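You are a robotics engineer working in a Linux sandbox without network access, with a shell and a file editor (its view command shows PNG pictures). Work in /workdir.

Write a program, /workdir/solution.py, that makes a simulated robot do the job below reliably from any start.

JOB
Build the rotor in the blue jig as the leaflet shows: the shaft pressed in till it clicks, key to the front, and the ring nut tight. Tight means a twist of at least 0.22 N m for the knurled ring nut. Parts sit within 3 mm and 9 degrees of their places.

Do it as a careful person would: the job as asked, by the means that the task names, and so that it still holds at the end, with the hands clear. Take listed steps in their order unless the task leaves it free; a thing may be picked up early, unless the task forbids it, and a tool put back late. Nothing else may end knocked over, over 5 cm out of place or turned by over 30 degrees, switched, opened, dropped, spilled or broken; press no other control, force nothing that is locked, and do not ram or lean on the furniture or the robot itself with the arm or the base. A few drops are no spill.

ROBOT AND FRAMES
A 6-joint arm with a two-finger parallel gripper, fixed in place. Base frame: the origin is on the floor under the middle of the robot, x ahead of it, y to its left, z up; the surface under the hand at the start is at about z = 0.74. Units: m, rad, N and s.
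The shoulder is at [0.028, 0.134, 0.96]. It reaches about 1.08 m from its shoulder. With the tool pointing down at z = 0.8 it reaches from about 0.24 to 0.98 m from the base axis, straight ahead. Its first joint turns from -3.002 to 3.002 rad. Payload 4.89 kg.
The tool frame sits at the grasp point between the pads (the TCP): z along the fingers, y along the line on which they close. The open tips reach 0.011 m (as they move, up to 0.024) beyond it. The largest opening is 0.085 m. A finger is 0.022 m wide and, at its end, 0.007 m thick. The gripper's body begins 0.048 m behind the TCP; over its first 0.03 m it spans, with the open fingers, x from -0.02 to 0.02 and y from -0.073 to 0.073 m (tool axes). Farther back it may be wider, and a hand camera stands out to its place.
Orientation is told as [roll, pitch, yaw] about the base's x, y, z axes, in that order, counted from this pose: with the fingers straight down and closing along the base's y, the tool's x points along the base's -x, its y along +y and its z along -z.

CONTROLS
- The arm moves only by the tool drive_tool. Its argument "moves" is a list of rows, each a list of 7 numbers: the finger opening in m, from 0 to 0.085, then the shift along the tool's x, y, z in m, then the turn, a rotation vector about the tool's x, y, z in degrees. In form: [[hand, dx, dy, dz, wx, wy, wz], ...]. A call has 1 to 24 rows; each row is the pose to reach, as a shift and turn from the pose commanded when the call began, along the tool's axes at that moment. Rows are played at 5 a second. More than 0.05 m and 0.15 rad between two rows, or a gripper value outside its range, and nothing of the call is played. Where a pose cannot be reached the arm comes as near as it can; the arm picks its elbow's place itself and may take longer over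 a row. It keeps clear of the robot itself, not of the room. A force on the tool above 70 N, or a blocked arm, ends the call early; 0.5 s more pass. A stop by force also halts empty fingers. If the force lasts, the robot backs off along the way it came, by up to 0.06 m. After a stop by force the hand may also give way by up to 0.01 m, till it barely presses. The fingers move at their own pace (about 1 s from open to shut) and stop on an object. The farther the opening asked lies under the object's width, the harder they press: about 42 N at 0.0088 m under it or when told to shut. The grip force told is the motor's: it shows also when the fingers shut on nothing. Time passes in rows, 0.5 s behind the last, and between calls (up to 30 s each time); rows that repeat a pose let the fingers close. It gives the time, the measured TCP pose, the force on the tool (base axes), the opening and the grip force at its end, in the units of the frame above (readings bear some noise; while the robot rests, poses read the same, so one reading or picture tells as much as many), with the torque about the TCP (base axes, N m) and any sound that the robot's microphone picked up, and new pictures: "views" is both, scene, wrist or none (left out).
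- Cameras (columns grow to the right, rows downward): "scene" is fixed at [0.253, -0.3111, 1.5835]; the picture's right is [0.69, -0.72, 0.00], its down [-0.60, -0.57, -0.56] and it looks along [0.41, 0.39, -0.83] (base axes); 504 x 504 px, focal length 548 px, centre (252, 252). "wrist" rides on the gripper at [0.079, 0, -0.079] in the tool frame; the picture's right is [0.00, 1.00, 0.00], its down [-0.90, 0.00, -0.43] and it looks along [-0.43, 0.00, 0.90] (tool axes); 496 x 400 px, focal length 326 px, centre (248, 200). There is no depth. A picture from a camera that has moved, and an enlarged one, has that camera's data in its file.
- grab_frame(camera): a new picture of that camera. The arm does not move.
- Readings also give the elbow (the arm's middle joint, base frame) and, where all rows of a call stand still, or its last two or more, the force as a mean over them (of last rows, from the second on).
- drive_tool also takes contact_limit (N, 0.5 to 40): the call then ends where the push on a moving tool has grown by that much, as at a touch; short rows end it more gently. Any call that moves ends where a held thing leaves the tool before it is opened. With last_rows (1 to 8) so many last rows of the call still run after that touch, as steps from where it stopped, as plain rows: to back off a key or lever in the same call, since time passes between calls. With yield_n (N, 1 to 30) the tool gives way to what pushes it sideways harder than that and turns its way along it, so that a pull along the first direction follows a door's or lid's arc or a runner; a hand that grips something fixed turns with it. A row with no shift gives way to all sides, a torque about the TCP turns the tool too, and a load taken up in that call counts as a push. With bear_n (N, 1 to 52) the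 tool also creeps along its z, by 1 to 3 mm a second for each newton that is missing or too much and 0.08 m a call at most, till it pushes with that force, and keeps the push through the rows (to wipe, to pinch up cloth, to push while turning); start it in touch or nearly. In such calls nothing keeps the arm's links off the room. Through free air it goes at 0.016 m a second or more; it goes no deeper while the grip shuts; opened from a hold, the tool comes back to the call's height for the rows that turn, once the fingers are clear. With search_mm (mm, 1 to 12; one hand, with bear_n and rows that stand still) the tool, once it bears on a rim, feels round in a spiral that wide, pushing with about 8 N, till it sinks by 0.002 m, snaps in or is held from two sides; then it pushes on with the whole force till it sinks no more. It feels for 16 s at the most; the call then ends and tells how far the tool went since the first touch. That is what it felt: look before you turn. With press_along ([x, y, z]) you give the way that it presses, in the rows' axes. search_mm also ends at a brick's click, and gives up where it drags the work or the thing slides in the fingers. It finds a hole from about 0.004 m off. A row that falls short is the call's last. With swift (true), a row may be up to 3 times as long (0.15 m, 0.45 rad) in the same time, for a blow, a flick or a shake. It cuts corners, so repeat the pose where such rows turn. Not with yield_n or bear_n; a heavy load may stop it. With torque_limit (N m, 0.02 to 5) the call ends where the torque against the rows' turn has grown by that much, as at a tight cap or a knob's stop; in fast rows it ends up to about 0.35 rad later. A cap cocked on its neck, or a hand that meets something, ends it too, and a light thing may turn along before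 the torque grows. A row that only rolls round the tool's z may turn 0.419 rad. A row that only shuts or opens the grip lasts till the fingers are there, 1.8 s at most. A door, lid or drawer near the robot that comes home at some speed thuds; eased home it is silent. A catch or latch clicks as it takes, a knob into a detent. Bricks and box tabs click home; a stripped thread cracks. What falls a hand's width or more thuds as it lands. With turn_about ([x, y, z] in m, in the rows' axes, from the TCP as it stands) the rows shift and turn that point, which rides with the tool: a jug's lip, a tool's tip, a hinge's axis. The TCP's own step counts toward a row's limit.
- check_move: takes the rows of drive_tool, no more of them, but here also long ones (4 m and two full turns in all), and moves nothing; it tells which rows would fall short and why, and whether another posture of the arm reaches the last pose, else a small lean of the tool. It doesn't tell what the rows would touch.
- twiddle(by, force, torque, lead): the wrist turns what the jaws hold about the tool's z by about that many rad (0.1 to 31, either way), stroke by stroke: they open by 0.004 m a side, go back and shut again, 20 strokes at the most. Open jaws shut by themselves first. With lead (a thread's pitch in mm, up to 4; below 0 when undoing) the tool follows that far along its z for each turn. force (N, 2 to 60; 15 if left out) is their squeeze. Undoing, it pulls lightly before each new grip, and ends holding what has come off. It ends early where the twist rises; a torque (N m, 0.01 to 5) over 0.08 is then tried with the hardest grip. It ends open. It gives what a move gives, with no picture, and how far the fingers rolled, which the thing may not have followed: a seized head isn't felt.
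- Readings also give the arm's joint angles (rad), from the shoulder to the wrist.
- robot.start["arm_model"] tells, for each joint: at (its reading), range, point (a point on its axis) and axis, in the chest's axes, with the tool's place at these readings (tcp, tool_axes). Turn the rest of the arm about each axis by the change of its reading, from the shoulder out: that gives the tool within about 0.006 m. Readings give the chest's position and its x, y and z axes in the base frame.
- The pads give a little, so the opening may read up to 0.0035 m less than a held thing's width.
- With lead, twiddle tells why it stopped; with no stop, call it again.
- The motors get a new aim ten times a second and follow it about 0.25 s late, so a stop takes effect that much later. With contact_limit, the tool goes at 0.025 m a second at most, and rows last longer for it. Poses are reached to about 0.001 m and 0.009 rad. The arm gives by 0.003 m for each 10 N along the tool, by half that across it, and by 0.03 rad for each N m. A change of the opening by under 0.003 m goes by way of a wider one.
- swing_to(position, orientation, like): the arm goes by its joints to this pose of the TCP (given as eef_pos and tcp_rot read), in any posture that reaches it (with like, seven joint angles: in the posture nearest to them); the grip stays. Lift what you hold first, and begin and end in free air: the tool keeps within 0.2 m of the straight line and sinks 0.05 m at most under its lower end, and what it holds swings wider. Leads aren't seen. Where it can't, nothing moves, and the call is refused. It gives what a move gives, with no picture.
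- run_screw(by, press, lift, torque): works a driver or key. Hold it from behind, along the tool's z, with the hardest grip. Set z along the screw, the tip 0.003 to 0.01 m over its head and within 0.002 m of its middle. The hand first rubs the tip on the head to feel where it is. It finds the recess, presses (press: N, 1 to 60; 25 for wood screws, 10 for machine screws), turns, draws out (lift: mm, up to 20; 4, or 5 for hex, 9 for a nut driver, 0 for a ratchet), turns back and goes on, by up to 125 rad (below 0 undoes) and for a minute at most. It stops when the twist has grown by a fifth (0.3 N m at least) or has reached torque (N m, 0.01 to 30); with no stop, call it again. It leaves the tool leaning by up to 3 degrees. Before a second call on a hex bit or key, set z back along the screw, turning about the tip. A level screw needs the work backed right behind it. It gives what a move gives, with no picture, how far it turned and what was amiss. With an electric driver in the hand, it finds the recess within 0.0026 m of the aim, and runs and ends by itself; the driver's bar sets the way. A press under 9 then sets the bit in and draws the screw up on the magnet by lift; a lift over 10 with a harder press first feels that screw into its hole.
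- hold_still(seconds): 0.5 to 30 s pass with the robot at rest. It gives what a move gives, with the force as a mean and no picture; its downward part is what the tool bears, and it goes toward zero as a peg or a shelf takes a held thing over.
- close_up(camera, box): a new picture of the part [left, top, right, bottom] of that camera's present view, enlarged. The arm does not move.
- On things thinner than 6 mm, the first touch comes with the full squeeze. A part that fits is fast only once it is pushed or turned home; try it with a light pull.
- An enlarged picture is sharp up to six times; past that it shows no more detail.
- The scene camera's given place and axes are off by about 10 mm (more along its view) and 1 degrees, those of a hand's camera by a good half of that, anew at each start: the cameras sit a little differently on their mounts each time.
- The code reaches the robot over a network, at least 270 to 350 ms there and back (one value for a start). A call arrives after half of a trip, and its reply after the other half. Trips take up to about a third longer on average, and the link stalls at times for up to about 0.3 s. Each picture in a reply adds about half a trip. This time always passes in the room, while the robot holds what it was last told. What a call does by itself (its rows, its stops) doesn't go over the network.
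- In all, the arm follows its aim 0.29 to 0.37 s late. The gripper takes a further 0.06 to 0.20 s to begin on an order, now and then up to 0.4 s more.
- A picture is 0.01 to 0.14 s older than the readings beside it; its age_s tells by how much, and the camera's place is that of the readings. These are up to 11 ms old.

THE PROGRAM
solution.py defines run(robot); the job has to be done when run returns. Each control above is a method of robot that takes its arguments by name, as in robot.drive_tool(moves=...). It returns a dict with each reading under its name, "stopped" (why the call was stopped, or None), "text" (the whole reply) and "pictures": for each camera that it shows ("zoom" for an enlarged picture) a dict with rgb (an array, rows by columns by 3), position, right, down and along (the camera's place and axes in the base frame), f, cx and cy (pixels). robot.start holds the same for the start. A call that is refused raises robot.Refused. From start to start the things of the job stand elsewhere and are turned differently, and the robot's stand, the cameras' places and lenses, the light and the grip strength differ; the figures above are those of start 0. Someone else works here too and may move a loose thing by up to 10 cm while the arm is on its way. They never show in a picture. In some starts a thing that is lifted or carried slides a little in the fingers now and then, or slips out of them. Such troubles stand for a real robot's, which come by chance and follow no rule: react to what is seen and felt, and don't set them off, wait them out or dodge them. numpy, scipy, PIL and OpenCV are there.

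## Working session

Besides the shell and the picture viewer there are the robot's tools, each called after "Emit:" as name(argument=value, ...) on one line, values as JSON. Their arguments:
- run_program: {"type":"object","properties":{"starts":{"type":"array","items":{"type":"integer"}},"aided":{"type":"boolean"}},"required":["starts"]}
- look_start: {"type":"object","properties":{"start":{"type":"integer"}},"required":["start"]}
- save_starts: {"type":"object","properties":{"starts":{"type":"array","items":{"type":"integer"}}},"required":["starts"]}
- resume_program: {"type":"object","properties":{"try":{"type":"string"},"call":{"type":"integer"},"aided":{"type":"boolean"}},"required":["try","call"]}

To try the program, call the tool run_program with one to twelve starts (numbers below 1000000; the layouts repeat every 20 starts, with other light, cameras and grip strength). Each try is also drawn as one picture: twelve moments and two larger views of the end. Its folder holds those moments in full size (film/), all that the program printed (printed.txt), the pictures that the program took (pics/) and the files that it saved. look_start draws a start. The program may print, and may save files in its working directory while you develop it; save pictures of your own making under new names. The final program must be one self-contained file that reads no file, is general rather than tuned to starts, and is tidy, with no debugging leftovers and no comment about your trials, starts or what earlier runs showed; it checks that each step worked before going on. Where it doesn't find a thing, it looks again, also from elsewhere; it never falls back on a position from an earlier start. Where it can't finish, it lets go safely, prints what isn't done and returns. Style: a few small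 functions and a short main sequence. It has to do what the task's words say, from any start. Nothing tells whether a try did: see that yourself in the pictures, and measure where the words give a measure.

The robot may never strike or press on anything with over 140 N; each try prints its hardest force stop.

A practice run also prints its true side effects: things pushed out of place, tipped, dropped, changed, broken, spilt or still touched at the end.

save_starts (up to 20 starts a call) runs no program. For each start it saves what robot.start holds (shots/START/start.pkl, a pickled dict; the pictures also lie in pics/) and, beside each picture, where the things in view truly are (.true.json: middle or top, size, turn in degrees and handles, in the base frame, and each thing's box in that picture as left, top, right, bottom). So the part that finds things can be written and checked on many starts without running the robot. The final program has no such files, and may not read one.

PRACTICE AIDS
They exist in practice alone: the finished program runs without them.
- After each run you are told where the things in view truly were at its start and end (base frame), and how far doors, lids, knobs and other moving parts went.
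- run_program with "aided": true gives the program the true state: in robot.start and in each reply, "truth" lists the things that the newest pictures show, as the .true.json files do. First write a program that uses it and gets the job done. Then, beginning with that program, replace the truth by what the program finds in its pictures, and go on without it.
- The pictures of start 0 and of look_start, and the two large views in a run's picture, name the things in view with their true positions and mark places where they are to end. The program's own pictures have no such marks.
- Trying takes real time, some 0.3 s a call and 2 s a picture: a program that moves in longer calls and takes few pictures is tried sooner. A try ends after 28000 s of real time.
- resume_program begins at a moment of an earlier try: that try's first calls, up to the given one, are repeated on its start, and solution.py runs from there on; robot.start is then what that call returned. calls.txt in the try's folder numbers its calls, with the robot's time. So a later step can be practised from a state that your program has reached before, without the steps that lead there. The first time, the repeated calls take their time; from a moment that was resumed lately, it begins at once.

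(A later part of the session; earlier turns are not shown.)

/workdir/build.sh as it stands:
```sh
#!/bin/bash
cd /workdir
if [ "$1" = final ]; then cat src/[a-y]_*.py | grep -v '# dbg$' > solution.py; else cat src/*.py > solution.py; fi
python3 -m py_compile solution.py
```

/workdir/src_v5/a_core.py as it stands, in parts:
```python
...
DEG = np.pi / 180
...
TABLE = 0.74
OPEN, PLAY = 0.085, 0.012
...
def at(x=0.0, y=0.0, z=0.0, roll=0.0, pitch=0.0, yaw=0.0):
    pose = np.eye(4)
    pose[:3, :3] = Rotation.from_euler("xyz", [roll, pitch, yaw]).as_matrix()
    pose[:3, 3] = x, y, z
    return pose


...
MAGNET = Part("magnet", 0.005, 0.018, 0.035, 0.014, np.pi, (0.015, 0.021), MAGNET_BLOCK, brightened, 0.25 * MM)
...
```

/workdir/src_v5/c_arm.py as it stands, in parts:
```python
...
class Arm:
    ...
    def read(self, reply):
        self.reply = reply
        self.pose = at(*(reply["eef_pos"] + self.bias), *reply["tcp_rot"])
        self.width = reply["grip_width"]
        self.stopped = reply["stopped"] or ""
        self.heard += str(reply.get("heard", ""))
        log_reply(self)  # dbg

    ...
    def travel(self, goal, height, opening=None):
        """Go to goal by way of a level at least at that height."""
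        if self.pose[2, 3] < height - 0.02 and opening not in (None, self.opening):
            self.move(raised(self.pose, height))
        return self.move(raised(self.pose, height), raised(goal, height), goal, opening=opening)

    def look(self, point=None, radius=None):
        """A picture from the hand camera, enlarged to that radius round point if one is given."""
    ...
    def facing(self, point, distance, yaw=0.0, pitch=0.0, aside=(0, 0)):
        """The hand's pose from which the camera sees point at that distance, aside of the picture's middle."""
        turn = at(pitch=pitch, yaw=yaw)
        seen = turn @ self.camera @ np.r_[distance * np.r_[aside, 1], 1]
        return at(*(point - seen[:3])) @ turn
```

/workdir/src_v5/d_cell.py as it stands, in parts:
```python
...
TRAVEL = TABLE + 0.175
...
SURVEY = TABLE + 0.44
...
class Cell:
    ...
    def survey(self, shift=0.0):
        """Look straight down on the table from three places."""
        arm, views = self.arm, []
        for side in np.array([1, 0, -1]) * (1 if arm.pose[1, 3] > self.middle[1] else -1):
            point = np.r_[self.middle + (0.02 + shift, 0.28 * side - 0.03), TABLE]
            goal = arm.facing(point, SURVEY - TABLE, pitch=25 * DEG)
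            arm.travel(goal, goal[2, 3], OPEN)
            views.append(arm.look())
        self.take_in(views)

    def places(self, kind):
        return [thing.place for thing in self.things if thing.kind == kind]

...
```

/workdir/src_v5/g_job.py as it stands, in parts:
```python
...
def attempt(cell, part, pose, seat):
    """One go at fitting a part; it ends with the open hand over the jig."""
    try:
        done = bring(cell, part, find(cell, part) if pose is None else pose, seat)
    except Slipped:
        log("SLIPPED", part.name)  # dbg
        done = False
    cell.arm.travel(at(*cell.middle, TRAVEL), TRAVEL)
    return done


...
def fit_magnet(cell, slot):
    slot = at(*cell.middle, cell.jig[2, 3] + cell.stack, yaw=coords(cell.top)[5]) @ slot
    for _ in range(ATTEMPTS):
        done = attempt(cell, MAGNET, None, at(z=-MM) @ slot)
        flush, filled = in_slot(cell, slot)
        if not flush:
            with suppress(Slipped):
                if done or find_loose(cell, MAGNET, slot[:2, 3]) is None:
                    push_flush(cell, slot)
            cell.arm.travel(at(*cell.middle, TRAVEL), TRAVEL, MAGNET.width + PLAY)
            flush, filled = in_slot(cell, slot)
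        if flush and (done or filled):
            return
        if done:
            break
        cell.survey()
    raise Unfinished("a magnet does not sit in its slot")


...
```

View /workdir/v/a.png

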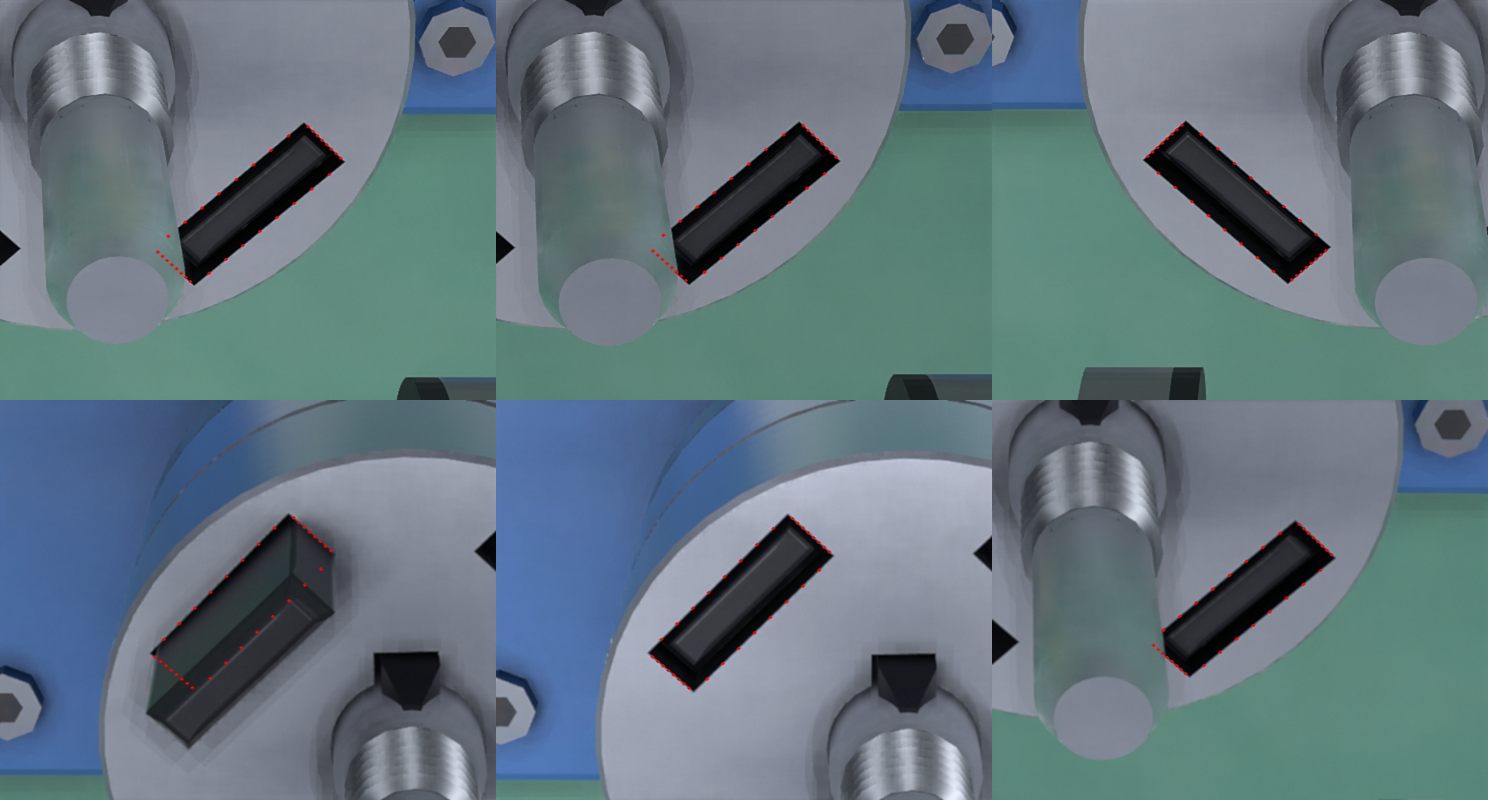

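View /workdir/v/b.png

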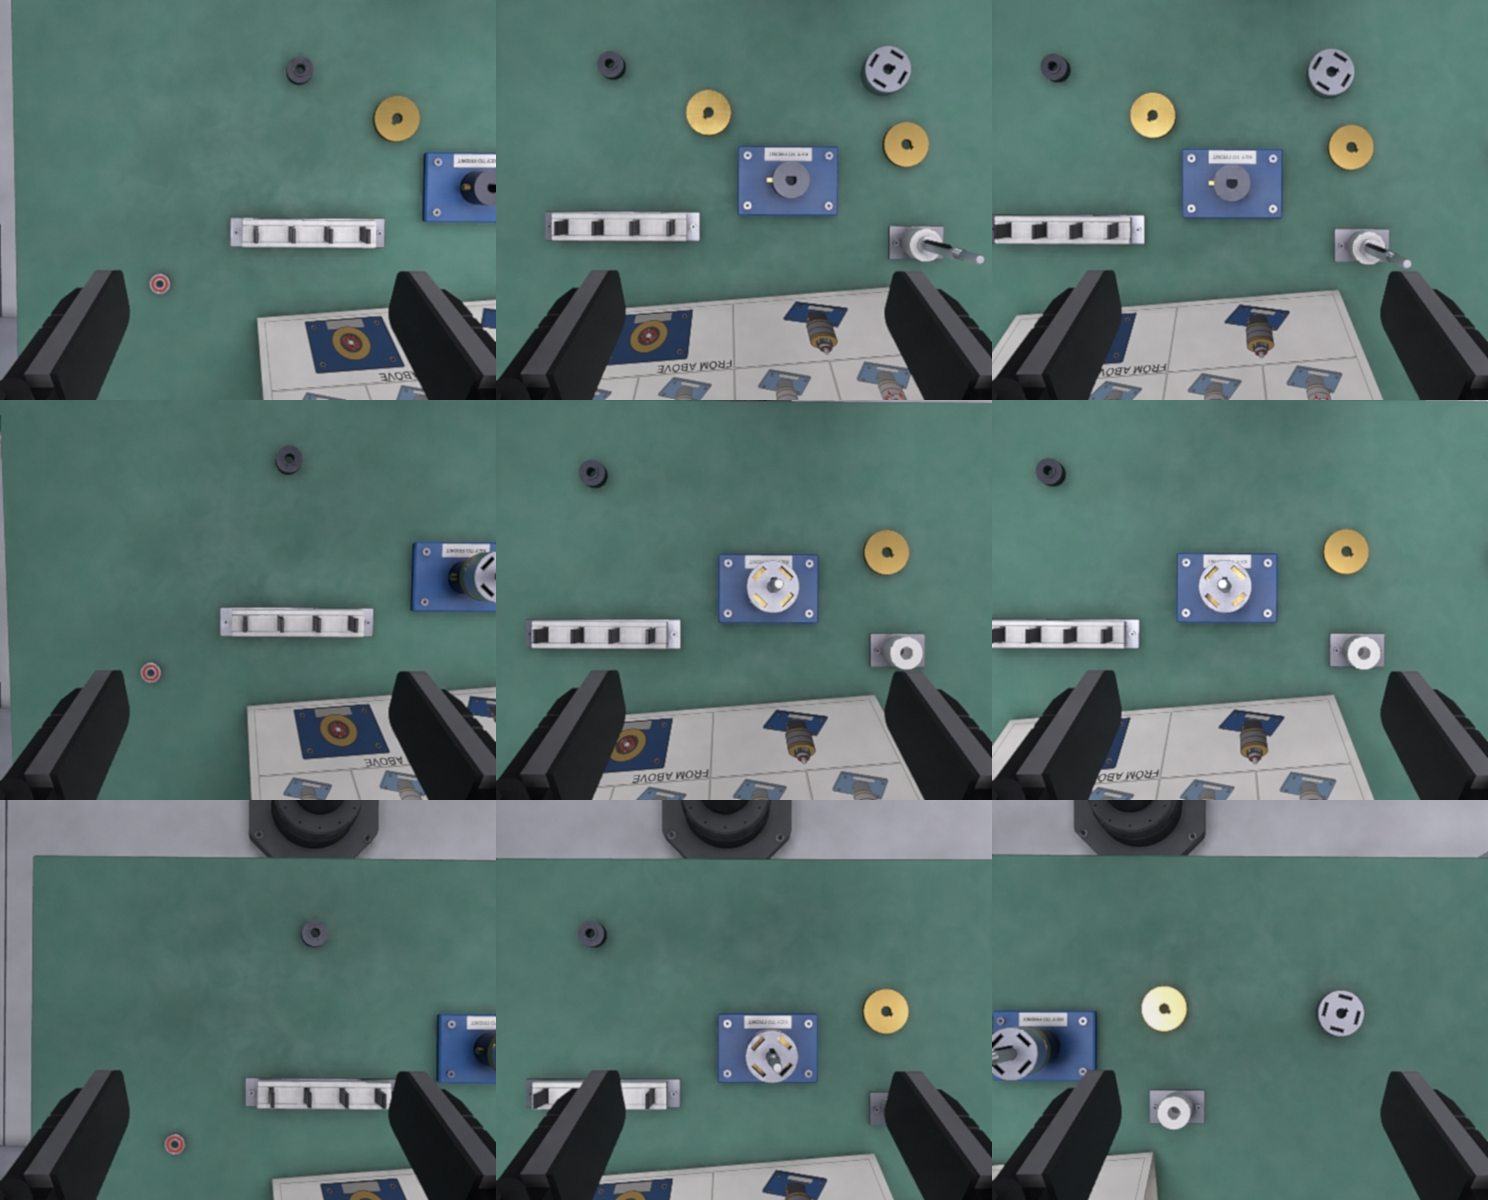

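```bash
cd /workdir && sed -n 1,8p runs/023_start50/log.txt | cut -c1-330; sed -n 84,90p runs/023_start50/log.txt | cut -c1-330; grep -l "fell short\|falls short\|short" runs/023*/calls.txt | head; sed -n 1,12p runs/023_start50/calls.txt | cut -c1-400
```

```text
   t=0.0 [560.3, 13.7, 1016.9, 0.0, 0.0, 0.0] F[0.5, -0.2, -1.0] M[-0.01, 0.01, 0.02] w=85.1 g=0.1  
things 1 [('ring nut', [589, -126]), ('ball bearing', [861, -304]), ('tray', [795, -115]), ('end ring', [647, -4]), ('jig', [734, 98]), ('other', [819, 291]), ('other', [862, 367])]
   t=3.5 [771.1, -199.9, 1074.1, -0.1, 23.2, 0.0] F[0.1, 0.3, 1.3] M[-0.01, 0.0, -0.01] w=85.1 g=0.2  {'out of reach, approached as far as the arm can': 'row 11 (row 11: joint 3 at its end (1 is at the shoulder); short by 0.022 m and 0.035 rad)'}
   t=6.7 [785.1, 35.5, 1075.6, 0.0, 24.5, 0.0] F[0.3, 0.6, 0.3] M[-0.03, 0.01, 0.03] w=85.1 g=0.0  {'out of reach, approached as far as the arm can': 'row 8 (row 8: joint 3 at its end (1 is at the shoulder); short by 0.035 m and 0.0 rad)'}
   t=9.9 [780.6, 101.9, 1075.2, 0.1, 24.4, 0.0] F[-0.9, -0.2, -0.3] M[0.0, 0.02, -0.01] w=85.1 g=0.0  {'out of reach, approached as far as the arm can': 'row 4 (row 4: joint 3 at its end (1 is at the shoulder); short by 0.023 m and 0.0 rad)'}
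things 2 [('jig', [732, 93]), ('tray', [792, -121]), ('end ring', [642, -9]), ('end ring', [684, 250]), ('ring nut', [581, -131]), ('ball bearing', [861, -316]), ('stand', [815, 268]), ('lamination pack', [587, 224]), ('other', [838, 321])]
   t=15.0 [703.5, 95.4, 909.3, -0.1, 0.1, -0.1] F[0.4, -0.9, -0.1] M[0.01, 0.02, 0.02] w=85.1 g=0.0  
fit001 jig view: [725.3, 93.5, 786.7, 0.2, 0.3, 179.6] share 1.00
   t=168.0 [730.0, 89.7, 914.3, 0.2, -0.1, -0.3] F[-0.3, 0.0, -0.1] M[-0.02, 0.0, -0.01] w=70.4 g=0.0  
fit020 seated lamination pack [0.2, -0.0, 0.9, 0.0, 0.0, 1.8]: [729.7, 90.4, 810.8, 0.0, -0.0, -177.9] share 0.98
   t=170.5 [732.0, 92.8, 1074.7, 0.2, -0.2, -0.3] F[-0.5, 0.1, 0.0] M[0.0, -0.02, 0.02] w=70.4 g=0.1  
   t=173.6 [776.7, -185.8, 1078.4, -0.1, 22.0, -0.1] F[-0.6, -0.1, -0.4] M[0.01, 0.01, -0.03] w=85.3 g=0.1  {'out of reach, approached as far as the arm can': 'row 10 (row 10: joint 3 at its end (1 is at the shoulder); short by 0.035 m and 0.052 rad)'}
   t=177.1 [780.1, 61.3, 1075.4, 0.0, 25.3, 0.0] F[0.6, 0.7, -0.3] M[0.05, -0.01, -0.01] w=85.3 g=0.1  
   t=179.4 [778.1, 109.8, 1073.9, -0.1, 24.9, 0.0] F[-0.9, -1.0, 0.0] M[-0.04, 0.05, 0.0] w=85.3 g=0.0  {'out of reach, approached as far as the arm can': 'row 4 (row 4: joint 3 at its end (1 is at the shoulder); short by 0.031 m and 0.0 rad)'}
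things 4 [('jig', [732, 92]), ('tray', [791, -124]), ('end ring', [684, 245]), ('ring nut', [583, -137]), ('stand', [812, 261]), ('ball bearing', [859, -314])]
1 3.5 s drive_tool
2 3.9 s grab_frame
3 6.7 s drive_tool
4 7.0 s grab_frame
5 9.9 s drive_tool
6 10.3 s grab_frame
7 15.0 s drive_tool
8 15.3 s close_up
9 22.7 s drive_tool
10 23.0 s close_up
11 26.4 s drive_tool
12 26.7 s close_up
```

```bash
cd /workdir && for d in runs/02[123]_start*; do echo -n "$d: "; sed -n 3,6p $d/log.txt | grep "t=" | sed -E 's/ *t=[0-9.]+ \[([-0-9.]+), ([-0-9.]+), ([-0-9.]+),.*g=[0-9.]+(.*)/(\1 \2 \3)\4/' | cut -c1-90 | tr '\n' ' '; echo; done
```

```text
runs/021_start24: (742.7 193.9 1074.9)   (738.0 -87.0 1076.4)   (741.1 -276.3 1076.1)  {'out of reach, approached as far as the arm can': 'row 7 (row 7: j 
runs/021_start25: (678.0 -424.3 1075.0)   (681.5 -146.3 1077.5)   (681.4 135.6 1076.5)   
runs/021_start26: (665.3 -367.8 1073.7)   (661.0 -85.7 1078.3)   (664.3 193.5 1074.4)   
runs/021_start27: (727.2 -303.0 1076.5)   (728.9 -22.7 1076.1)   (727.1 257.6 1074.9)   
runs/021_start28: (681.8 -206.1 1076.8)   (683.4 75.0 1073.0)   (682.0 355.2 1076.1)   
runs/021_start29: (710.3 -273.7 1076.0)   (709.7 6.4 1076.1)   (709.5 286.6 1076.0)   
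runs/021_start30: (756.4 -206.6 1079.2)   (760.3 72.8 1074.0)   (755.0 232.6 1072.2)  {'out of reach, approached as far as the arm can': 'row 7 (row 7: jo 
runs/021_start31: (709.8 226.2 1076.8)   (710.0 -52.8 1075.5)   (708.6 -332.0 1075.9)   
runs/021_start32: (638.4 160.5 1074.5)   (637.4 -122.4 1076.9)   (638.1 -400.0 1076.6)   
runs/021_start33: (714.0 244.3 1074.6)   (711.7 -35.0 1077.7)   (710.0 -316.6 1075.2)   
runs/021_start34: (739.2 -315.3 1076.1)  {'out of reach, approached as far as the arm can': 'row 12 (row 12: (781.2 -43.4 1075.0)   (779.9 86.2 1075.4)  {'out of reach, approached as far as the arm can': 'row 6 (row 6: joi 
runs/021_start35: (764.4 -261.2 1074.4)  {'out of reach, approached as far as the arm can': 'row 8 (row 8: j (786.5 -62.3 1076.3)  {'out of reach, approached as far as the arm can': 'row 7 (row 7: jo (787.3 37.3 1075.4)  {'out of reach, approached as far as the arm can': 'row 5 (row 5: joi 
runs/022_start28: (681.8 -206.2 1076.8)   (682.8 74.6 1073.8)   (682.7 355.9 1077.3)   
runs/022_start31: (709.5 225.8 1076.8)   (710.9 -52.4 1075.6)   (708.5 -332.1 1074.8)   
runs/022_start36: (737.6 -273.4 1076.9)   (737.2 5.7 1074.0)   (735.6 285.5 1074.6)   
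runs/022_start37: (574.2 -248.0 1077.1)   (570.9 29.7 1074.2)   (574.6 312.6 1075.7)   
runs/022_start38: (689.1 -273.8 1075.2)   (690.8 7.2 1077.3)   (689.1 287.6 1073.8)   
runs/022_start39: (641.2 -399.2 1073.2)   (641.1 -123.8 1079.4)   (642.8 159.7 1073.7)   
runs/022_start40: (729.9 -269.0 1074.9)   (730.6 10.9 1077.7)   (731.3 289.7 1075.1)   
runs/022_start41: (712.7 -359.3 1074.8)  {'out of reach, approached as far as the arm can': 'row 10 (row 10: (722.3 -77.2 1075.9)   (722.3 202.6 1076.0)   
runs/022_start42: (646.0 -385.4 1075.7)   (645.7 -104.4 1075.5)   (646.1 173.7 1075.2)   
runs/022_start43: (653.5 -308.7 1076.0)   (656.4 -27.8 1072.5)   (657.4 251.5 1082.8)   
runs/022_start44: (746.3 200.5 1076.5)   (746.1 -77.6 1076.8)   (744.5 -269.6 1074.7)  {'out of reach, approached as far as the arm can': 'row 7 (row 7: j 
runs/022_start45: (678.1 145.0 1075.4)   (676.2 -134.7 1077.4)   (678.2 -415.1 1074.1)   
runs/023_start44: (746.0 200.6 1076.4)   (748.3 -78.0 1078.1)   (745.0 -269.1 1074.7)  {'out of reach, approached as far as the arm can': 'row 7 (row 7: j 
runs/023_start46: (675.7 -327.6 1079.1)   (674.7 -47.1 1085.4)   (679.0 231.6 1078.5)   
runs/023_start47: (707.5 -323.7 1075.9)   (703.9 -50.8 1076.0)   (707.3 230.4 1077.6)   
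runs/023_start48: (638.4 -214.6 1073.8)   (641.8 73.6 1078.2)   (632.9 345.4 1075.6)   
runs/023_start49: (699.5 -334.8 1077.0)   (701.6 -58.2 1072.7)   (701.2 228.1 1077.8)   
runs/023_start50: (771.1 -199.9 1074.1)  {'out of reach, approached as far as the arm can': 'row 11 (row 11: (785.1 35.5 1075.6)  {'out of reach, approached as far as the arm can': 'row 8 (row 8: joi (780.6 101.9 1075.2)  {'out of reach, approached as far as the arm can': 'row 4 (row 4: jo 
runs/023_start51: (738.0 -287.6 1077.7)  {'out of reach, approached as far as the arm can': 'row 13 (row 13: (740.7 -9.9 1073.7)   (741.3 267.9 1072.1)   
runs/023_start52: (644.0 -422.4 1075.5)   (642.8 -143.6 1075.4)   (643.2 136.2 1074.0)   
runs/023_start53: (735.4 283.4 1076.7)  {'out of reach, approached as far as the arm can': 'row 10 (row 10:  (737.0 6.8 1073.5)   (739.6 -272.3 1073.1)   
runs/023_start54: (742.6 -306.6 1074.6)  {'out of reach, approached as far as the arm can': 'row 11 (row 11: (779.5 -51.2 1078.9)   (779.4 91.6 1075.8)  {'out of reach, approached as far as the arm can': 'row 6 (row 6: joi 
runs/023_start55: (753.1 259.7 1075.4)  {'out of reach, approached as far as the arm can': 'row 9 (row 9: jo (773.7 -13.3 1075.3)   (771.5 -163.5 1073.9)  {'out of reach, approached as far as the arm can': 'row 6 (row 6: j 
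runs/023_start56: (745.2 265.1 1075.2)  {'out of reach, approached as far as the arm can': 'row 10 (row 10:  (748.0 -11.3 1075.4)   (747.6 -258.8 1076.3)  {'out of reach, approached as far as the arm can': 'row 9 (row 9: j 
```

```bash
cd /workdir && grep -h "slot ridge" runs/02[123]_start*/log.txt | sed -E 's/.*slot ridge ([0-9.]+) .*, ([-0-9.]+)\] share ([0-9.]+)/\2 \3 \1/' | awk '{k=($1>0)?( $1>90?"135":"45"):($1<-90?"-135":"-45"); print k,$2,$3}' | sort | awk '$2<0.99' | tr '\n' ';'; echo
python3 - <<'E'
import re
p='/workdir/src/d_cell.py'; s=open(p).read()
old='''        """Look straight down on the table from three places."""
        arm, views = self.arm, []
        for side in np.array([1, 0, -1]) * (1 if arm.pose[1, 3] > self.middle[1] else -1):
            point = np.r_[self.middle + (0.02 + shift, 0.28 * side - 0.03), TABLE]
            goal = arm.facing(point, SURVEY - TABLE, pitch=25 * DEG)
            arm.travel(goal, goal[2, 3], OPEN)
            views.append(arm.look())
'''
new='''        """Look down on the table from three places, as steeply as the arm's reach allows."""
        arm, views = self.arm, []
        for side in np.array([1, 0, -1]) * (1 if arm.pose[1, 3] > self.middle[1] else -1):
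            point = np.r_[self.middle + (0.02 + shift, 0.28 * side - 0.03), TABLE]
            for pitch in 25, 15, 5:
                goal = arm.facing(point, SURVEY - TABLE, pitch=pitch * DEG)
                if arm.travel(goal, goal[2, 3], OPEN):
                    break
            views.append(arm.look())
'''
assert old in s; open(p,'w').write(s.replace(old,new))
p='/workdir/src/g_job.py'; s=open(p).read()
for old,new in [('''it ends with the open hand over the jig."""''','''it ends with the open hand over the seat."""'''),
 ('''    cell.arm.travel(at(*cell.middle, TRAVEL), TRAVEL)
''','''    cell.arm.travel(at(*seat[:2, 3], TRAVEL), TRAVEL)
'''),
 ('''cell.arm.travel(at(*cell.middle, TRAVEL), TRAVEL, MAGNET.width + PLAY)''','''cell.arm.travel(at(*slot[:2, 3], TRAVEL), TRAVEL, MAGNET.width + PLAY)''')]:
    assert s.count(old)==1; s=s.replace(old,new)
open(p,'w').write(s)
E
./build.sh; grep -n "^things\|^likely" runs/023_start49/log.txt runs/023_start46/log.txt | cut -c1-400
```

```text
-135 0.72 1.6;-45 0.53 0.9;-45 0.91 5.4;-45 0.91 7.0;-45 0.97 5.4;-45 0.97 8.0;135 0.53 1.5;135 0.56 1.6;45 0.56 1.0;45 0.56 1.0;45 0.78 6.0;45 0.81 6.7;45 0.91 4.5;45 0.91 5.9;45 0.91 6.9;45 0.94 5.9;45 0.94 6.2;45 0.97 4.6;45 0.97 5.5;
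runs/023_start49/log.txt:2:things 1 [('end ring', [626, 169]), ('lamination pack', [874, 314]), ('stand', [731, 149]), ('end ring', [495, 21]), ('other', [770, 78]), ('jig', [648, -25]), ('other', [793, 43]), ('lamination pack', [458, -111]), ('ring nut', [592, -134]), ('other', [187, -269]), ('ring nut', [634, -270]), ('tray', [714, -252])]
runs/023_start49/log.txt:6:things 2 [('jig', [637, -9]), ('lamination pack', [618, 181]), ('stand', [717, 160]), ('ring nut', [620, -247]), ('ball bearing', [581, -114]), ('tray', [697, -225]), ('end ring', [487, 34]), ('lamination pack', [862, 331]), ('lamination pack', [443, -82]), ('other', [733, 232])]
runs/023_start49/log.txt:26:things 3 [('jig', [632, -7]), ('lamination pack', [613, 183]), ('stand', [712, 164]), ('ring nut', [615, -245]), ('ball bearing', [576, -112]), ('tray', [691, -222]), ('end ring', [482, 37]), ('lamination pack', [856, 332]), ('lamination pack', [438, -80]), ('other', [728, 236])]
runs/023_start49/log.txt:204:things 4 [('jig', [632, -7]), ('lamination pack', [613, 183]), ('ring nut', [615, -245]), ('ball bearing', [575, -111]), ('stand', [712, 164]), ('tray', [691, -222])]
runs/023_start49/log.txt:205:likely [[611.0, 182.0], [671.0, -277.0], [715.0, 158.0], [673.0, 19.0], [597.0, -9.0], [611.0, 23.0], [614.0, -246.0], [623.0, 40.0]]
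runs/023_start49/log.txt:236:things 5 [('ring nut', [627, -308]), ('jig', [632, -7]), ('ball bearing', [575, -112]), ('stand', [713, 164]), ('tray', [691, -223])]
runs/023_start46/log.txt:2:things 1 [('lamination pack', [630, 314]), ('lamination pack', [462, 187]), ('stand', [129, 63]), ('end ring', [579, 107]), ('lamination pack', [706, 146]), ('end ring', [495, 14]), ('other', [738, 95]), ('jig', [621, -17]), ('ring nut', [498, -111]), ('ring nut', [562, -293])]
runs/023_start46/log.txt:6:things 2 [('jig', [632, -56]), ('lamination pack', [633, 292]), ('ball bearing', [578, -347]), ('tray', [690, -275]), ('end ring', [590, 68]), ('end ring', [508, -26]), ('ring nut', [512, -153]), ('lamination pack', [468, 164])]
runs/023_start46/log.txt:26:things 3 [('jig', [631, -58]), ('ball bearing', [572, -349]), ('lamination pack', [631, 293]), ('tray', [690, -274]), ('end ring', [586, 72]), ('end ring', [501, -27]), ('ring nut', [505, -160]), ('lamination pack', [459, 159])]
runs/023_start46/log.txt:30:things 4 [('jig', [631, -58]), ('ball bearing', [573, -350]), ('stand', [713, 113]), ('tray', [690, -274]), ('lamination pack', [631, 294]), ('lamination pack', [586, 73]), ('ring nut', [507, -159]), ('end ring', [501, -27]), ('lamination pack', [458, 160]), ('other', [732, 176])]
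runs/023_start46/log.txt:199:things 5 [('jig', [631, -58]), ('ball bearing', [572, -350]), ('stand', [712, 112]), ('tray', [690, -275]), ('end ring', [587, 73]), ('ring nut', [505, -159])]
```

Emit:
run_program(starts=[57,58,59,60,61,62,63,64,65,70,74,75], aided=false)

```text
start 57: the program ran to its end; ended at 744 s after 290 calls; force stops 0; side effects: none; picture: runs/024_start57/film.png
truly, at the start (base frame, m): end ring middle [0.378, 0.194, 0.744], turned -132.0 degrees; lamination pack middle [0.499, 0.393, 0.749], turned -85.0 degrees; lamination pack middle [0.642, 0.078, 0.749], turned -113.0 degrees; end ring middle [0.474, -0.01, 0.744], turned 60.0 degrees; magnet block middle [0.59, -0.058, 0.761], turned -90.0 degrees; magnet block middle [0.59, -0.103, 0.761], turned -90.0 degrees; magnet block middle [0.59, -0.148, 0.761], turned -90.0 degrees; magnet block middle [0.59, -0.193, 0.761], turned -90.0 degrees; ball bearing middle [0.444, -0.161, 0.744], turned -78.0 degrees; rotor shaft middle [0.61, 0.26, 0.803], turned -50.0 degrees; knurled ring nut middle [0.456, -0.087, 0.746], turned -84.0 degrees; leaflet middle [0.832, 0.061, 0.873], turned -94.0 degrees
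truly, at the end (base frame, m): end ring middle [0.53, 0.09, 0.788], turned -90.0 degrees; lamination pack middle [0.53, 0.09, 0.819], turned -90.0 degrees; lamination pack middle [0.53, 0.09, 0.801], turned -90.0 degrees; end ring middle [0.53, 0.09, 0.832], turned -90.0 degrees; ball bearing middle [0.53, 0.09, 0.853], turned -79.0 degrees; rotor shaft middle [0.53, 0.09, 0.814], turned -90.0 degrees; knurled ring nut middle [0.53, 0.09, 0.842], turned -109.0 degrees; leaflet middle [0.832, 0.061, 0.873], turned -94.0 degrees
The rotor is built.

start 58: the program ran to its end; ended at 654 s after 249 calls; force stops 0; side effects: none; picture: runs/024_start58/film.png
truly, at the start (base frame, m): end ring middle [0.537, 0.178, 0.744], turned -79.0 degrees; lamination pack middle [0.528, 0.411, 0.749], turned -7.0 degrees; lamination pack middle [0.483, 0.038, 0.749], turned 98.0 degrees; end ring middle [0.586, -0.104, 0.744], turned 88.0 degrees; magnet block middle [0.69, -0.107, 0.761], turned -90.0 degrees; magnet block middle [0.69, -0.152, 0.761], turned -90.0 degrees; magnet block middle [0.69, -0.197, 0.761], turned -90.0 degrees; magnet block middle [0.69, -0.242, 0.761], turned -90.0 degrees; ball bearing middle [0.763, -0.118, 0.744], turned 15.0 degrees; rotor shaft middle [0.71, 0.21, 0.803], turned -50.0 degrees; knurled ring nut middle [0.532, -0.22, 0.746], turned 77.0 degrees
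truly, at the end (base frame, m): end ring middle [0.63, 0.04, 0.832], turned -90.0 degrees; lamination pack middle [0.63, 0.04, 0.819], turned -91.0 degrees; lamination pack middle [0.63, 0.04, 0.801], turned -90.0 degrees; end ring middle [0.63, 0.04, 0.788], turned -92.0 degrees; ball bearing middle [0.63, 0.04, 0.853], turned 15.0 degrees; rotor shaft middle [0.63, 0.04, 0.814], turned -90.0 degrees; knurled ring nut middle [0.63, 0.04, 0.842], turned 49.0 degrees; leaflet middle [0.94, -0.028, 0.873], turned -85.0 degrees
The rotor is built.

start 59: the program ran to its end; ended at 1449 s after 523 calls; force stops 0; side effects: none; picture: runs/024_start59/film.png
truly, at the start (base frame, m): end ring middle [0.55, 0.039, 0.744], turned -39.0 degrees; lamination pack middle [0.432, 0.076, 0.749], turned 23.0 degrees; lamination pack middle [0.624, 0.173, 0.749], turned 178.0 degrees; end ring middle [0.445, -0.159, 0.744], turned 0.0 degrees; magnet block middle [0.64, -0.257, 0.761], turned -90.0 degrees; magnet block middle [0.64, -0.302, 0.761], turned -90.0 degrees; magnet block middle [0.64, -0.347, 0.761], turned -90.0 degrees; magnet block middle [0.64, -0.392, 0.761], turned -90.0 degrees; ball bearing middle [0.474, -0.232, 0.744], turned 139.0 degrees; rotor shaft middle [0.66, 0.06, 0.803], turned -50.0 degrees; knurled ring nut middle [0.537, -0.339, 0.746], turned 97.0 degrees
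truly, at the end (base frame, m): end ring middle [0.58, -0.11, 0.832], turned -90.0 degrees; lamination pack middle [0.58, -0.11, 0.801], turned -89.0 degrees; lamination pack middle [0.58, -0.11, 0.819], turned -90.0 degrees; end ring middle [0.58, -0.11, 0.788], turned -89.0 degrees; ball bearing middle [0.58, -0.11, 0.853], turned 139.0 degrees; rotor shaft middle [0.58, -0.11, 0.814], turned -90.0 degrees; knurled ring nut middle [0.58, -0.11, 0.842], turned 74.0 degrees; leaflet middle [0.843, -0.05, 0.873], turned -97.0 degrees
The rotor is built.

start 60: the program ran to its end; ended at 780 s after 278 calls; force stops 0; side effects: none; picture: runs/024_start60/film.png
truly, at the start (base frame, m): end ring middle [0.645, 0.215, 0.744], turned -46.0 degrees; lamination pack middle [0.555, 0.045, 0.749], turned -112.0 degrees; lamination pack middle [0.601, 0.34, 0.749], turned 101.0 degrees; end ring middle [0.594, -0.064, 0.744], turned 15.0 degrees; magnet block middle [0.74, -0.107, 0.761], turned -90.0 degrees; magnet block middle [0.74, -0.152, 0.761], turned -90.0 degrees; magnet block middle [0.74, -0.197, 0.761], turned -90.0 degrees; magnet block middle [0.74, -0.242, 0.761], turned -90.0 degrees; ball bearing middle [0.659, -0.254, 0.744], turned 132.0 degrees; rotor shaft middle [0.76, 0.21, 0.803], turned -50.0 degrees; knurled ring nut middle [0.513, -0.181, 0.746], turned 84.0 degrees
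truly, at the end (base frame, m): end ring middle [0.68, 0.04, 0.832], turned -91.0 degrees; lamination pack middle [0.68, 0.04, 0.801], turned -92.0 degrees; lamination pack middle [0.68, 0.04, 0.819], turned -91.0 degrees; end ring middle [0.68, 0.04, 0.788], turned -90.0 degrees; ball bearing middle [0.68, 0.041, 0.853], turned 132.0 degrees; rotor shaft middle [0.68, 0.04, 0.814], turned -90.0 degrees; knurled ring nut middle [0.68, 0.04, 0.842], turned 59.0 degrees; leaflet middle [0.982, 0.123, 0.873], turned -90.0 degrees
The rotor is built.

start 61: the program ran to its end; ended at 706 s after 288 calls; force stops 0; side effects: none; picture: runs/024_start61/film.png
truly, at the start (base frame, m): end ring middle [0.549, -0.047, 0.744], turned -9.0 degrees; lamination pack middle [0.655, 0.229, 0.749], turned -118.0 degrees; lamination pack middle [0.799, -0.042, 0.749], turned 71.0 degrees; end ring middle [0.645, -0.228, 0.744], turned -120.0 degrees; magnet block middle [0.74, -0.208, 0.761], turned -90.0 degrees; magnet block middle [0.74, -0.253, 0.761], turned -90.0 degrees; magnet block middle [0.74, -0.298, 0.761], turned -90.0 degrees; magnet block middle [0.74, -0.343, 0.761], turned -90.0 degrees; ball bearing middle [0.589, -0.407, 0.744], turned 72.0 degrees; rotor shaft middle [0.76, 0.11, 0.803], turned -50.0 degrees; knurled ring nut middle [0.522, -0.271, 0.746], turned 108.0 degrees; leaflet middle [0.975, -0.129, 0.873], turned -94.0 degrees
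truly, at the end (base frame, m): end ring middle [0.68, -0.06, 0.788], turned -93.0 degrees; lamination pack middle [0.68, -0.06, 0.819], turned -91.0 degrees; lamination pack middle [0.68, -0.06, 0.801], turned -89.0 degrees; end ring middle [0.68, -0.06, 0.832], turned -91.0 degrees; ball bearing middle [0.68, -0.06, 0.853], turned 73.0 degrees; rotor shaft middle [0.68, -0.06, 0.814], turned -91.0 degrees; knurled ring nut middle [0.68, -0.06, 0.842], turned 79.0 degrees; leaflet middle [0.975, -0.129, 0.873], turned -94.0 degrees
The rotor is built.

start 62: the program ran to its end; ended at 720 s after 287 calls; force stops 0; side effects: none; picture: runs/024_start62/film.png
truly, at the start (base frame, m): end ring middle [0.547, 0.029, 0.744], turned -58.0 degrees; lamination pack middle [0.55, 0.17, 0.749], turned 149.0 degrees; lamination pack middle [0.454, -0.126, 0.749], turned -142.0 degrees; end ring middle [0.513, -0.227, 0.744], turned -87.0 degrees; magnet block middle [0.64, -0.258, 0.761], turned -90.0 degrees; magnet block middle [0.64, -0.303, 0.761], turned -90.0 degrees; magnet block middle [0.64, -0.348, 0.761], turned -90.0 degrees; magnet block middle [0.64, -0.393, 0.761], turned -90.0 degrees; ball bearing middle [0.741, -0.428, 0.744], turned -106.0 degrees; rotor shaft middle [0.66, 0.06, 0.803], turned -50.0 degrees; knurled ring nut middle [0.537, -0.297, 0.746], turned 120.0 degrees; leaflet middle [0.846, -0.075, 0.873], turned -98.0 degrees
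truly, at the end (base frame, m): end ring middle [0.58, -0.11, 0.832], turned -91.0 degrees; lamination pack middle [0.58, -0.11, 0.819], turned -91.0 degrees; lamination pack middle [0.58, -0.11, 0.801], turned -91.0 degrees; end ring middle [0.58, -0.11, 0.788], turned -92.0 degrees; ball bearing middle [0.58, -0.11, 0.853], turned -106.0 degrees; rotor shaft middle [0.58, -0.11, 0.814], turned -90.0 degrees; knurled ring nut middle [0.58, -0.11, 0.842], turned 95.0 degrees; leaflet middle [0.846, -0.075, 0.873], turned -98.0 degrees
The rotor is built.

start 63: the program ran to its end; ended at 1263 s after 498 calls; force stops 0; side effects: none; picture: runs/024_start63/film.png
truly, at the start (base frame, m): end ring middle [0.563, 0.145, 0.744], turned 167.0 degrees; lamination pack middle [0.419, -0.014, 0.749], turned 24.0 degrees; lamination pack middle [0.438, 0.242, 0.749], turned 130.0 degrees; end ring middle [0.5, -0.107, 0.744], turned 18.0 degrees; magnet block middle [0.64, -0.157, 0.761], turned -90.0 degrees; magnet block middle [0.64, -0.202, 0.761], turned -90.0 degrees; magnet block middle [0.64, -0.247, 0.761], turned -90.0 degrees; magnet block middle [0.64, -0.292, 0.761], turned -90.0 degrees; ball bearing middle [0.413, -0.292, 0.744], turned -22.0 degrees; rotor shaft middle [0.66, 0.16, 0.803], turned -50.0 degrees; knurled ring nut middle [0.447, -0.208, 0.746], turned 92.0 degrees; leaflet middle [0.81, -0.117, 0.873], turned -78.0 degrees
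truly, at the end (base frame, m): end ring middle [0.58, -0.01, 0.832], turned -89.0 degrees; lamination pack middle [0.58, -0.01, 0.801], turned -90.0 degrees; lamination pack middle [0.58, -0.01, 0.819], turned -90.0 degrees; end ring middle [0.58, -0.01, 0.788], turned -91.0 degrees; ball bearing middle [0.58, -0.01, 0.853], turned -22.0 degrees; rotor shaft middle [0.58, -0.01, 0.814], turned -91.0 degrees; knurled ring nut middle [0.58, -0.01, 0.842], turned 65.0 degrees; leaflet middle [0.81, -0.117, 0.873], turned -78.0 degrees
The rotor is built.

start 64: the program ran to its end; ended at 782 s after 297 calls; force stops 0; side effects: none; picture: runs/024_start64/film.png
truly, at the start (base frame, m): end ring middle [0.613, 0.094, 0.744], turned 87.0 degrees; lamination pack middle [0.786, -0.018, 0.749], turned 116.0 degrees; lamination pack middle [0.661, 0.243, 0.749], turned 176.0 degrees; end ring middle [0.579, -0.175, 0.744], turned -95.0 degrees; magnet block middle [0.74, -0.208, 0.761], turned -90.0 degrees; magnet block middle [0.74, -0.253, 0.761], turned -90.0 degrees; magnet block middle [0.74, -0.298, 0.761], turned -90.0 degrees; magnet block middle [0.74, -0.343, 0.761], turned -90.0 degrees; ball bearing middle [0.8, -0.39, 0.744], turned -156.0 degrees; rotor shaft middle [0.76, 0.11, 0.803], turned -50.0 degrees; knurled ring nut middle [0.641, -0.348, 0.746], turned 46.0 degrees
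truly, at the end (base frame, m): end ring middle [0.68, -0.06, 0.832], turned -91.0 degrees; lamination pack middle [0.68, -0.06, 0.801], turned -90.0 degrees; lamination pack middle [0.68, -0.06, 0.819], turned -91.0 degrees; end ring middle [0.68, -0.06, 0.788], turned -93.0 degrees; ball bearing middle [0.68, -0.06, 0.853], turned -157.0 degrees; rotor shaft middle [0.68, -0.06, 0.814], turned -91.0 degrees; knurled ring nut middle [0.68, -0.06, 0.842], turned 17.0 degrees; leaflet middle [1.007, -0.072, 0.873], turned -88.0 degrees
The rotor is built.

start 65: the program ran to its end; ended at 784 s after 293 calls; force stops 0; side effects: none; picture: runs/024_start65/film.png
truly, at the start (base frame, m): end ring middle [0.49, -0.066, 0.744], turned -75.0 degrees; lamination pack middle [0.741, -0.068, 0.749], turned -88.0 degrees; lamination pack middle [0.601, 0.187, 0.749], turned 12.0 degrees; end ring middle [0.538, -0.266, 0.744], turned 152.0 degrees; magnet block middle [0.69, -0.258, 0.761], turned -90.0 degrees; magnet block middle [0.69, -0.303, 0.761], turned -90.0 degrees; magnet block middle [0.69, -0.348, 0.761], turned -90.0 degrees; magnet block middle [0.69, -0.393, 0.761], turned -90.0 degrees; ball bearing middle [0.762, -0.378, 0.744], turned -118.0 degrees; rotor shaft middle [0.71, 0.06, 0.803], turned -50.0 degrees; knurled ring nut middle [0.634, -0.248, 0.746], turned 87.0 degrees
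truly, at the end (base frame, m): end ring middle [0.63, -0.11, 0.788], turned -91.0 degrees; lamination pack middle [0.63, -0.11, 0.801], turned -91.0 degrees; lamination pack middle [0.63, -0.11, 0.819], turned -91.0 degrees; end ring middle [0.63, -0.11, 0.832], turned -92.0 degrees; ball bearing middle [0.63, -0.11, 0.853], turned -119.0 degrees; rotor shaft middle [0.63, -0.11, 0.814], turned -90.0 degrees; knurled ring nut middle [0.63, -0.11, 0.842], turned 57.0 degrees; leaflet middle [0.935, 0.004, 0.873], turned -84.0 degrees
The rotor is built.

start 70: the program ran to its end; ended at 836 s after 334 calls; force stops 0; side effects: none; picture: runs/024_start70/film.png
truly, at the start (base frame, m): end ring middle [0.682, 0.244, 0.744], turned 146.0 degrees; lamination pack middle [0.589, 0.214, 0.749], turned -166.0 degrees; lamination pack middle [0.687, 0.469, 0.749], turned -150.0 degrees; end ring middle [0.642, -0.013, 0.744], turned 53.0 degrees; magnet block middle [0.79, -0.058, 0.761], turned -90.0 degrees; magnet block middle [0.79, -0.103, 0.761], turned -90.0 degrees; magnet block middle [0.79, -0.148, 0.761], turned -90.0 degrees; magnet block middle [0.79, -0.193, 0.761], turned -90.0 degrees; ball bearing middle [0.857, -0.317, 0.744], turned -75.0 degrees; rotor shaft middle [0.81, 0.26, 0.803], turned -50.0 degrees; knurled ring nut middle [0.582, -0.138, 0.746], turned 59.0 degrees
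truly, at the end (base frame, m): end ring middle [0.73, 0.09, 0.832], turned -91.0 degrees; lamination pack middle [0.73, 0.09, 0.801], turned -91.0 degrees; lamination pack middle [0.73, 0.09, 0.819], turned -91.0 degrees; end ring middle [0.73, 0.09, 0.788], turned -93.0 degrees; ball bearing middle [0.73, 0.09, 0.853], turned -75.0 degrees; rotor shaft middle [0.73, 0.09, 0.814], turned -90.0 degrees; knurled ring nut middle [0.73, 0.09, 0.842], turned 34.0 degrees; leaflet middle [0.981, 0.028, 0.873], turned -85.0 degrees
The rotor is built.

start 74: the program ran to its end; ended at 700 s after 253 calls; force stops 0; side effects: none; picture: runs/024_start74/film.png
truly, at the start (base frame, m): end ring middle [0.56, 0.025, 0.744], turned 37.0 degrees; lamination pack middle [0.736, 0.313, 0.749], turned 146.0 degrees; lamination pack middle [0.739, 0.166, 0.749], turned 80.0 degrees; end ring middle [0.65, -0.147, 0.744], turned -124.0 degrees; magnet block middle [0.79, -0.157, 0.761], turned -90.0 degrees; magnet block middle [0.79, -0.202, 0.761], turned -90.0 degrees; magnet block middle [0.79, -0.247, 0.761], turned -90.0 degrees; magnet block middle [0.79, -0.292, 0.761], turned -90.0 degrees; ball bearing middle [0.681, -0.41, 0.744], turned -138.0 degrees; rotor shaft middle [0.81, 0.16, 0.803], turned -50.0 degrees; knurled ring nut middle [0.668, -0.247, 0.746], turned -96.0 degrees
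truly, at the end (base frame, m): end ring middle [0.73, -0.01, 0.832], turned -90.0 degrees; lamination pack middle [0.73, -0.01, 0.819], turned -90.0 degrees; lamination pack middle [0.73, -0.01, 0.801], turned -89.0 degrees; end ring middle [0.73, -0.01, 0.788], turned -89.0 degrees; ball bearing middle [0.73, -0.01, 0.853], turned -138.0 degrees; rotor shaft middle [0.73, -0.01, 0.814], turned -90.0 degrees; knurled ring nut middle [0.73, -0.01, 0.842], turned -125.0 degrees; leaflet middle [1.014, -0.127, 0.873], turned -97.0 degrees
The rotor is built.

start 75: the program ran to its end; ended at 792 s after 285 calls; force stops 0; side effects: none; picture: runs/024_start75/film.png
truly, at the start (base frame, m): end ring middle [0.611, 0.111, 0.744], turned -7.0 degrees; lamination pack middle [0.763, 0.312, 0.749], turned 5.0 degrees; lamination pack middle [0.56, 0.281, 0.749], turned -11.0 degrees; end ring middle [0.705, -0.128, 0.744], turned 40.0 degrees; magnet block middle [0.79, -0.108, 0.761], turned -90.0 degrees; magnet block middle [0.79, -0.153, 0.761], turned -90.0 degrees; magnet block middle [0.79, -0.198, 0.761], turned -90.0 degrees; magnet block middle [0.79, -0.243, 0.761], turned -90.0 degrees; ball bearing middle [0.615, -0.198, 0.744], turned -93.0 degrees; rotor shaft middle [0.81, 0.21, 0.803], turned -50.0 degrees; knurled ring nut middle [0.606, -0.138, 0.746], turned 83.0 degrees
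truly, at the end (base frame, m): end ring middle [0.73, 0.04, 0.788], turned -92.0 degrees; lamination pack middle [0.73, 0.04, 0.801], turned -92.0 degrees; lamination pack middle [0.73, 0.04, 0.819], turned -91.0 degrees; end ring middle [0.73, 0.04, 0.832], turned -91.0 degrees; ball bearing middle [0.73, 0.04, 0.853], turned -93.0 degrees; rotor shaft middle [0.73, 0.04, 0.814], turned -90.0 degrees; knurled ring nut middle [0.73, 0.04, 0.842], turned 51.0 degrees; leaflet middle [1.01, 0.075, 0.873], turned -101.0 degrees
The rotor is built.
```

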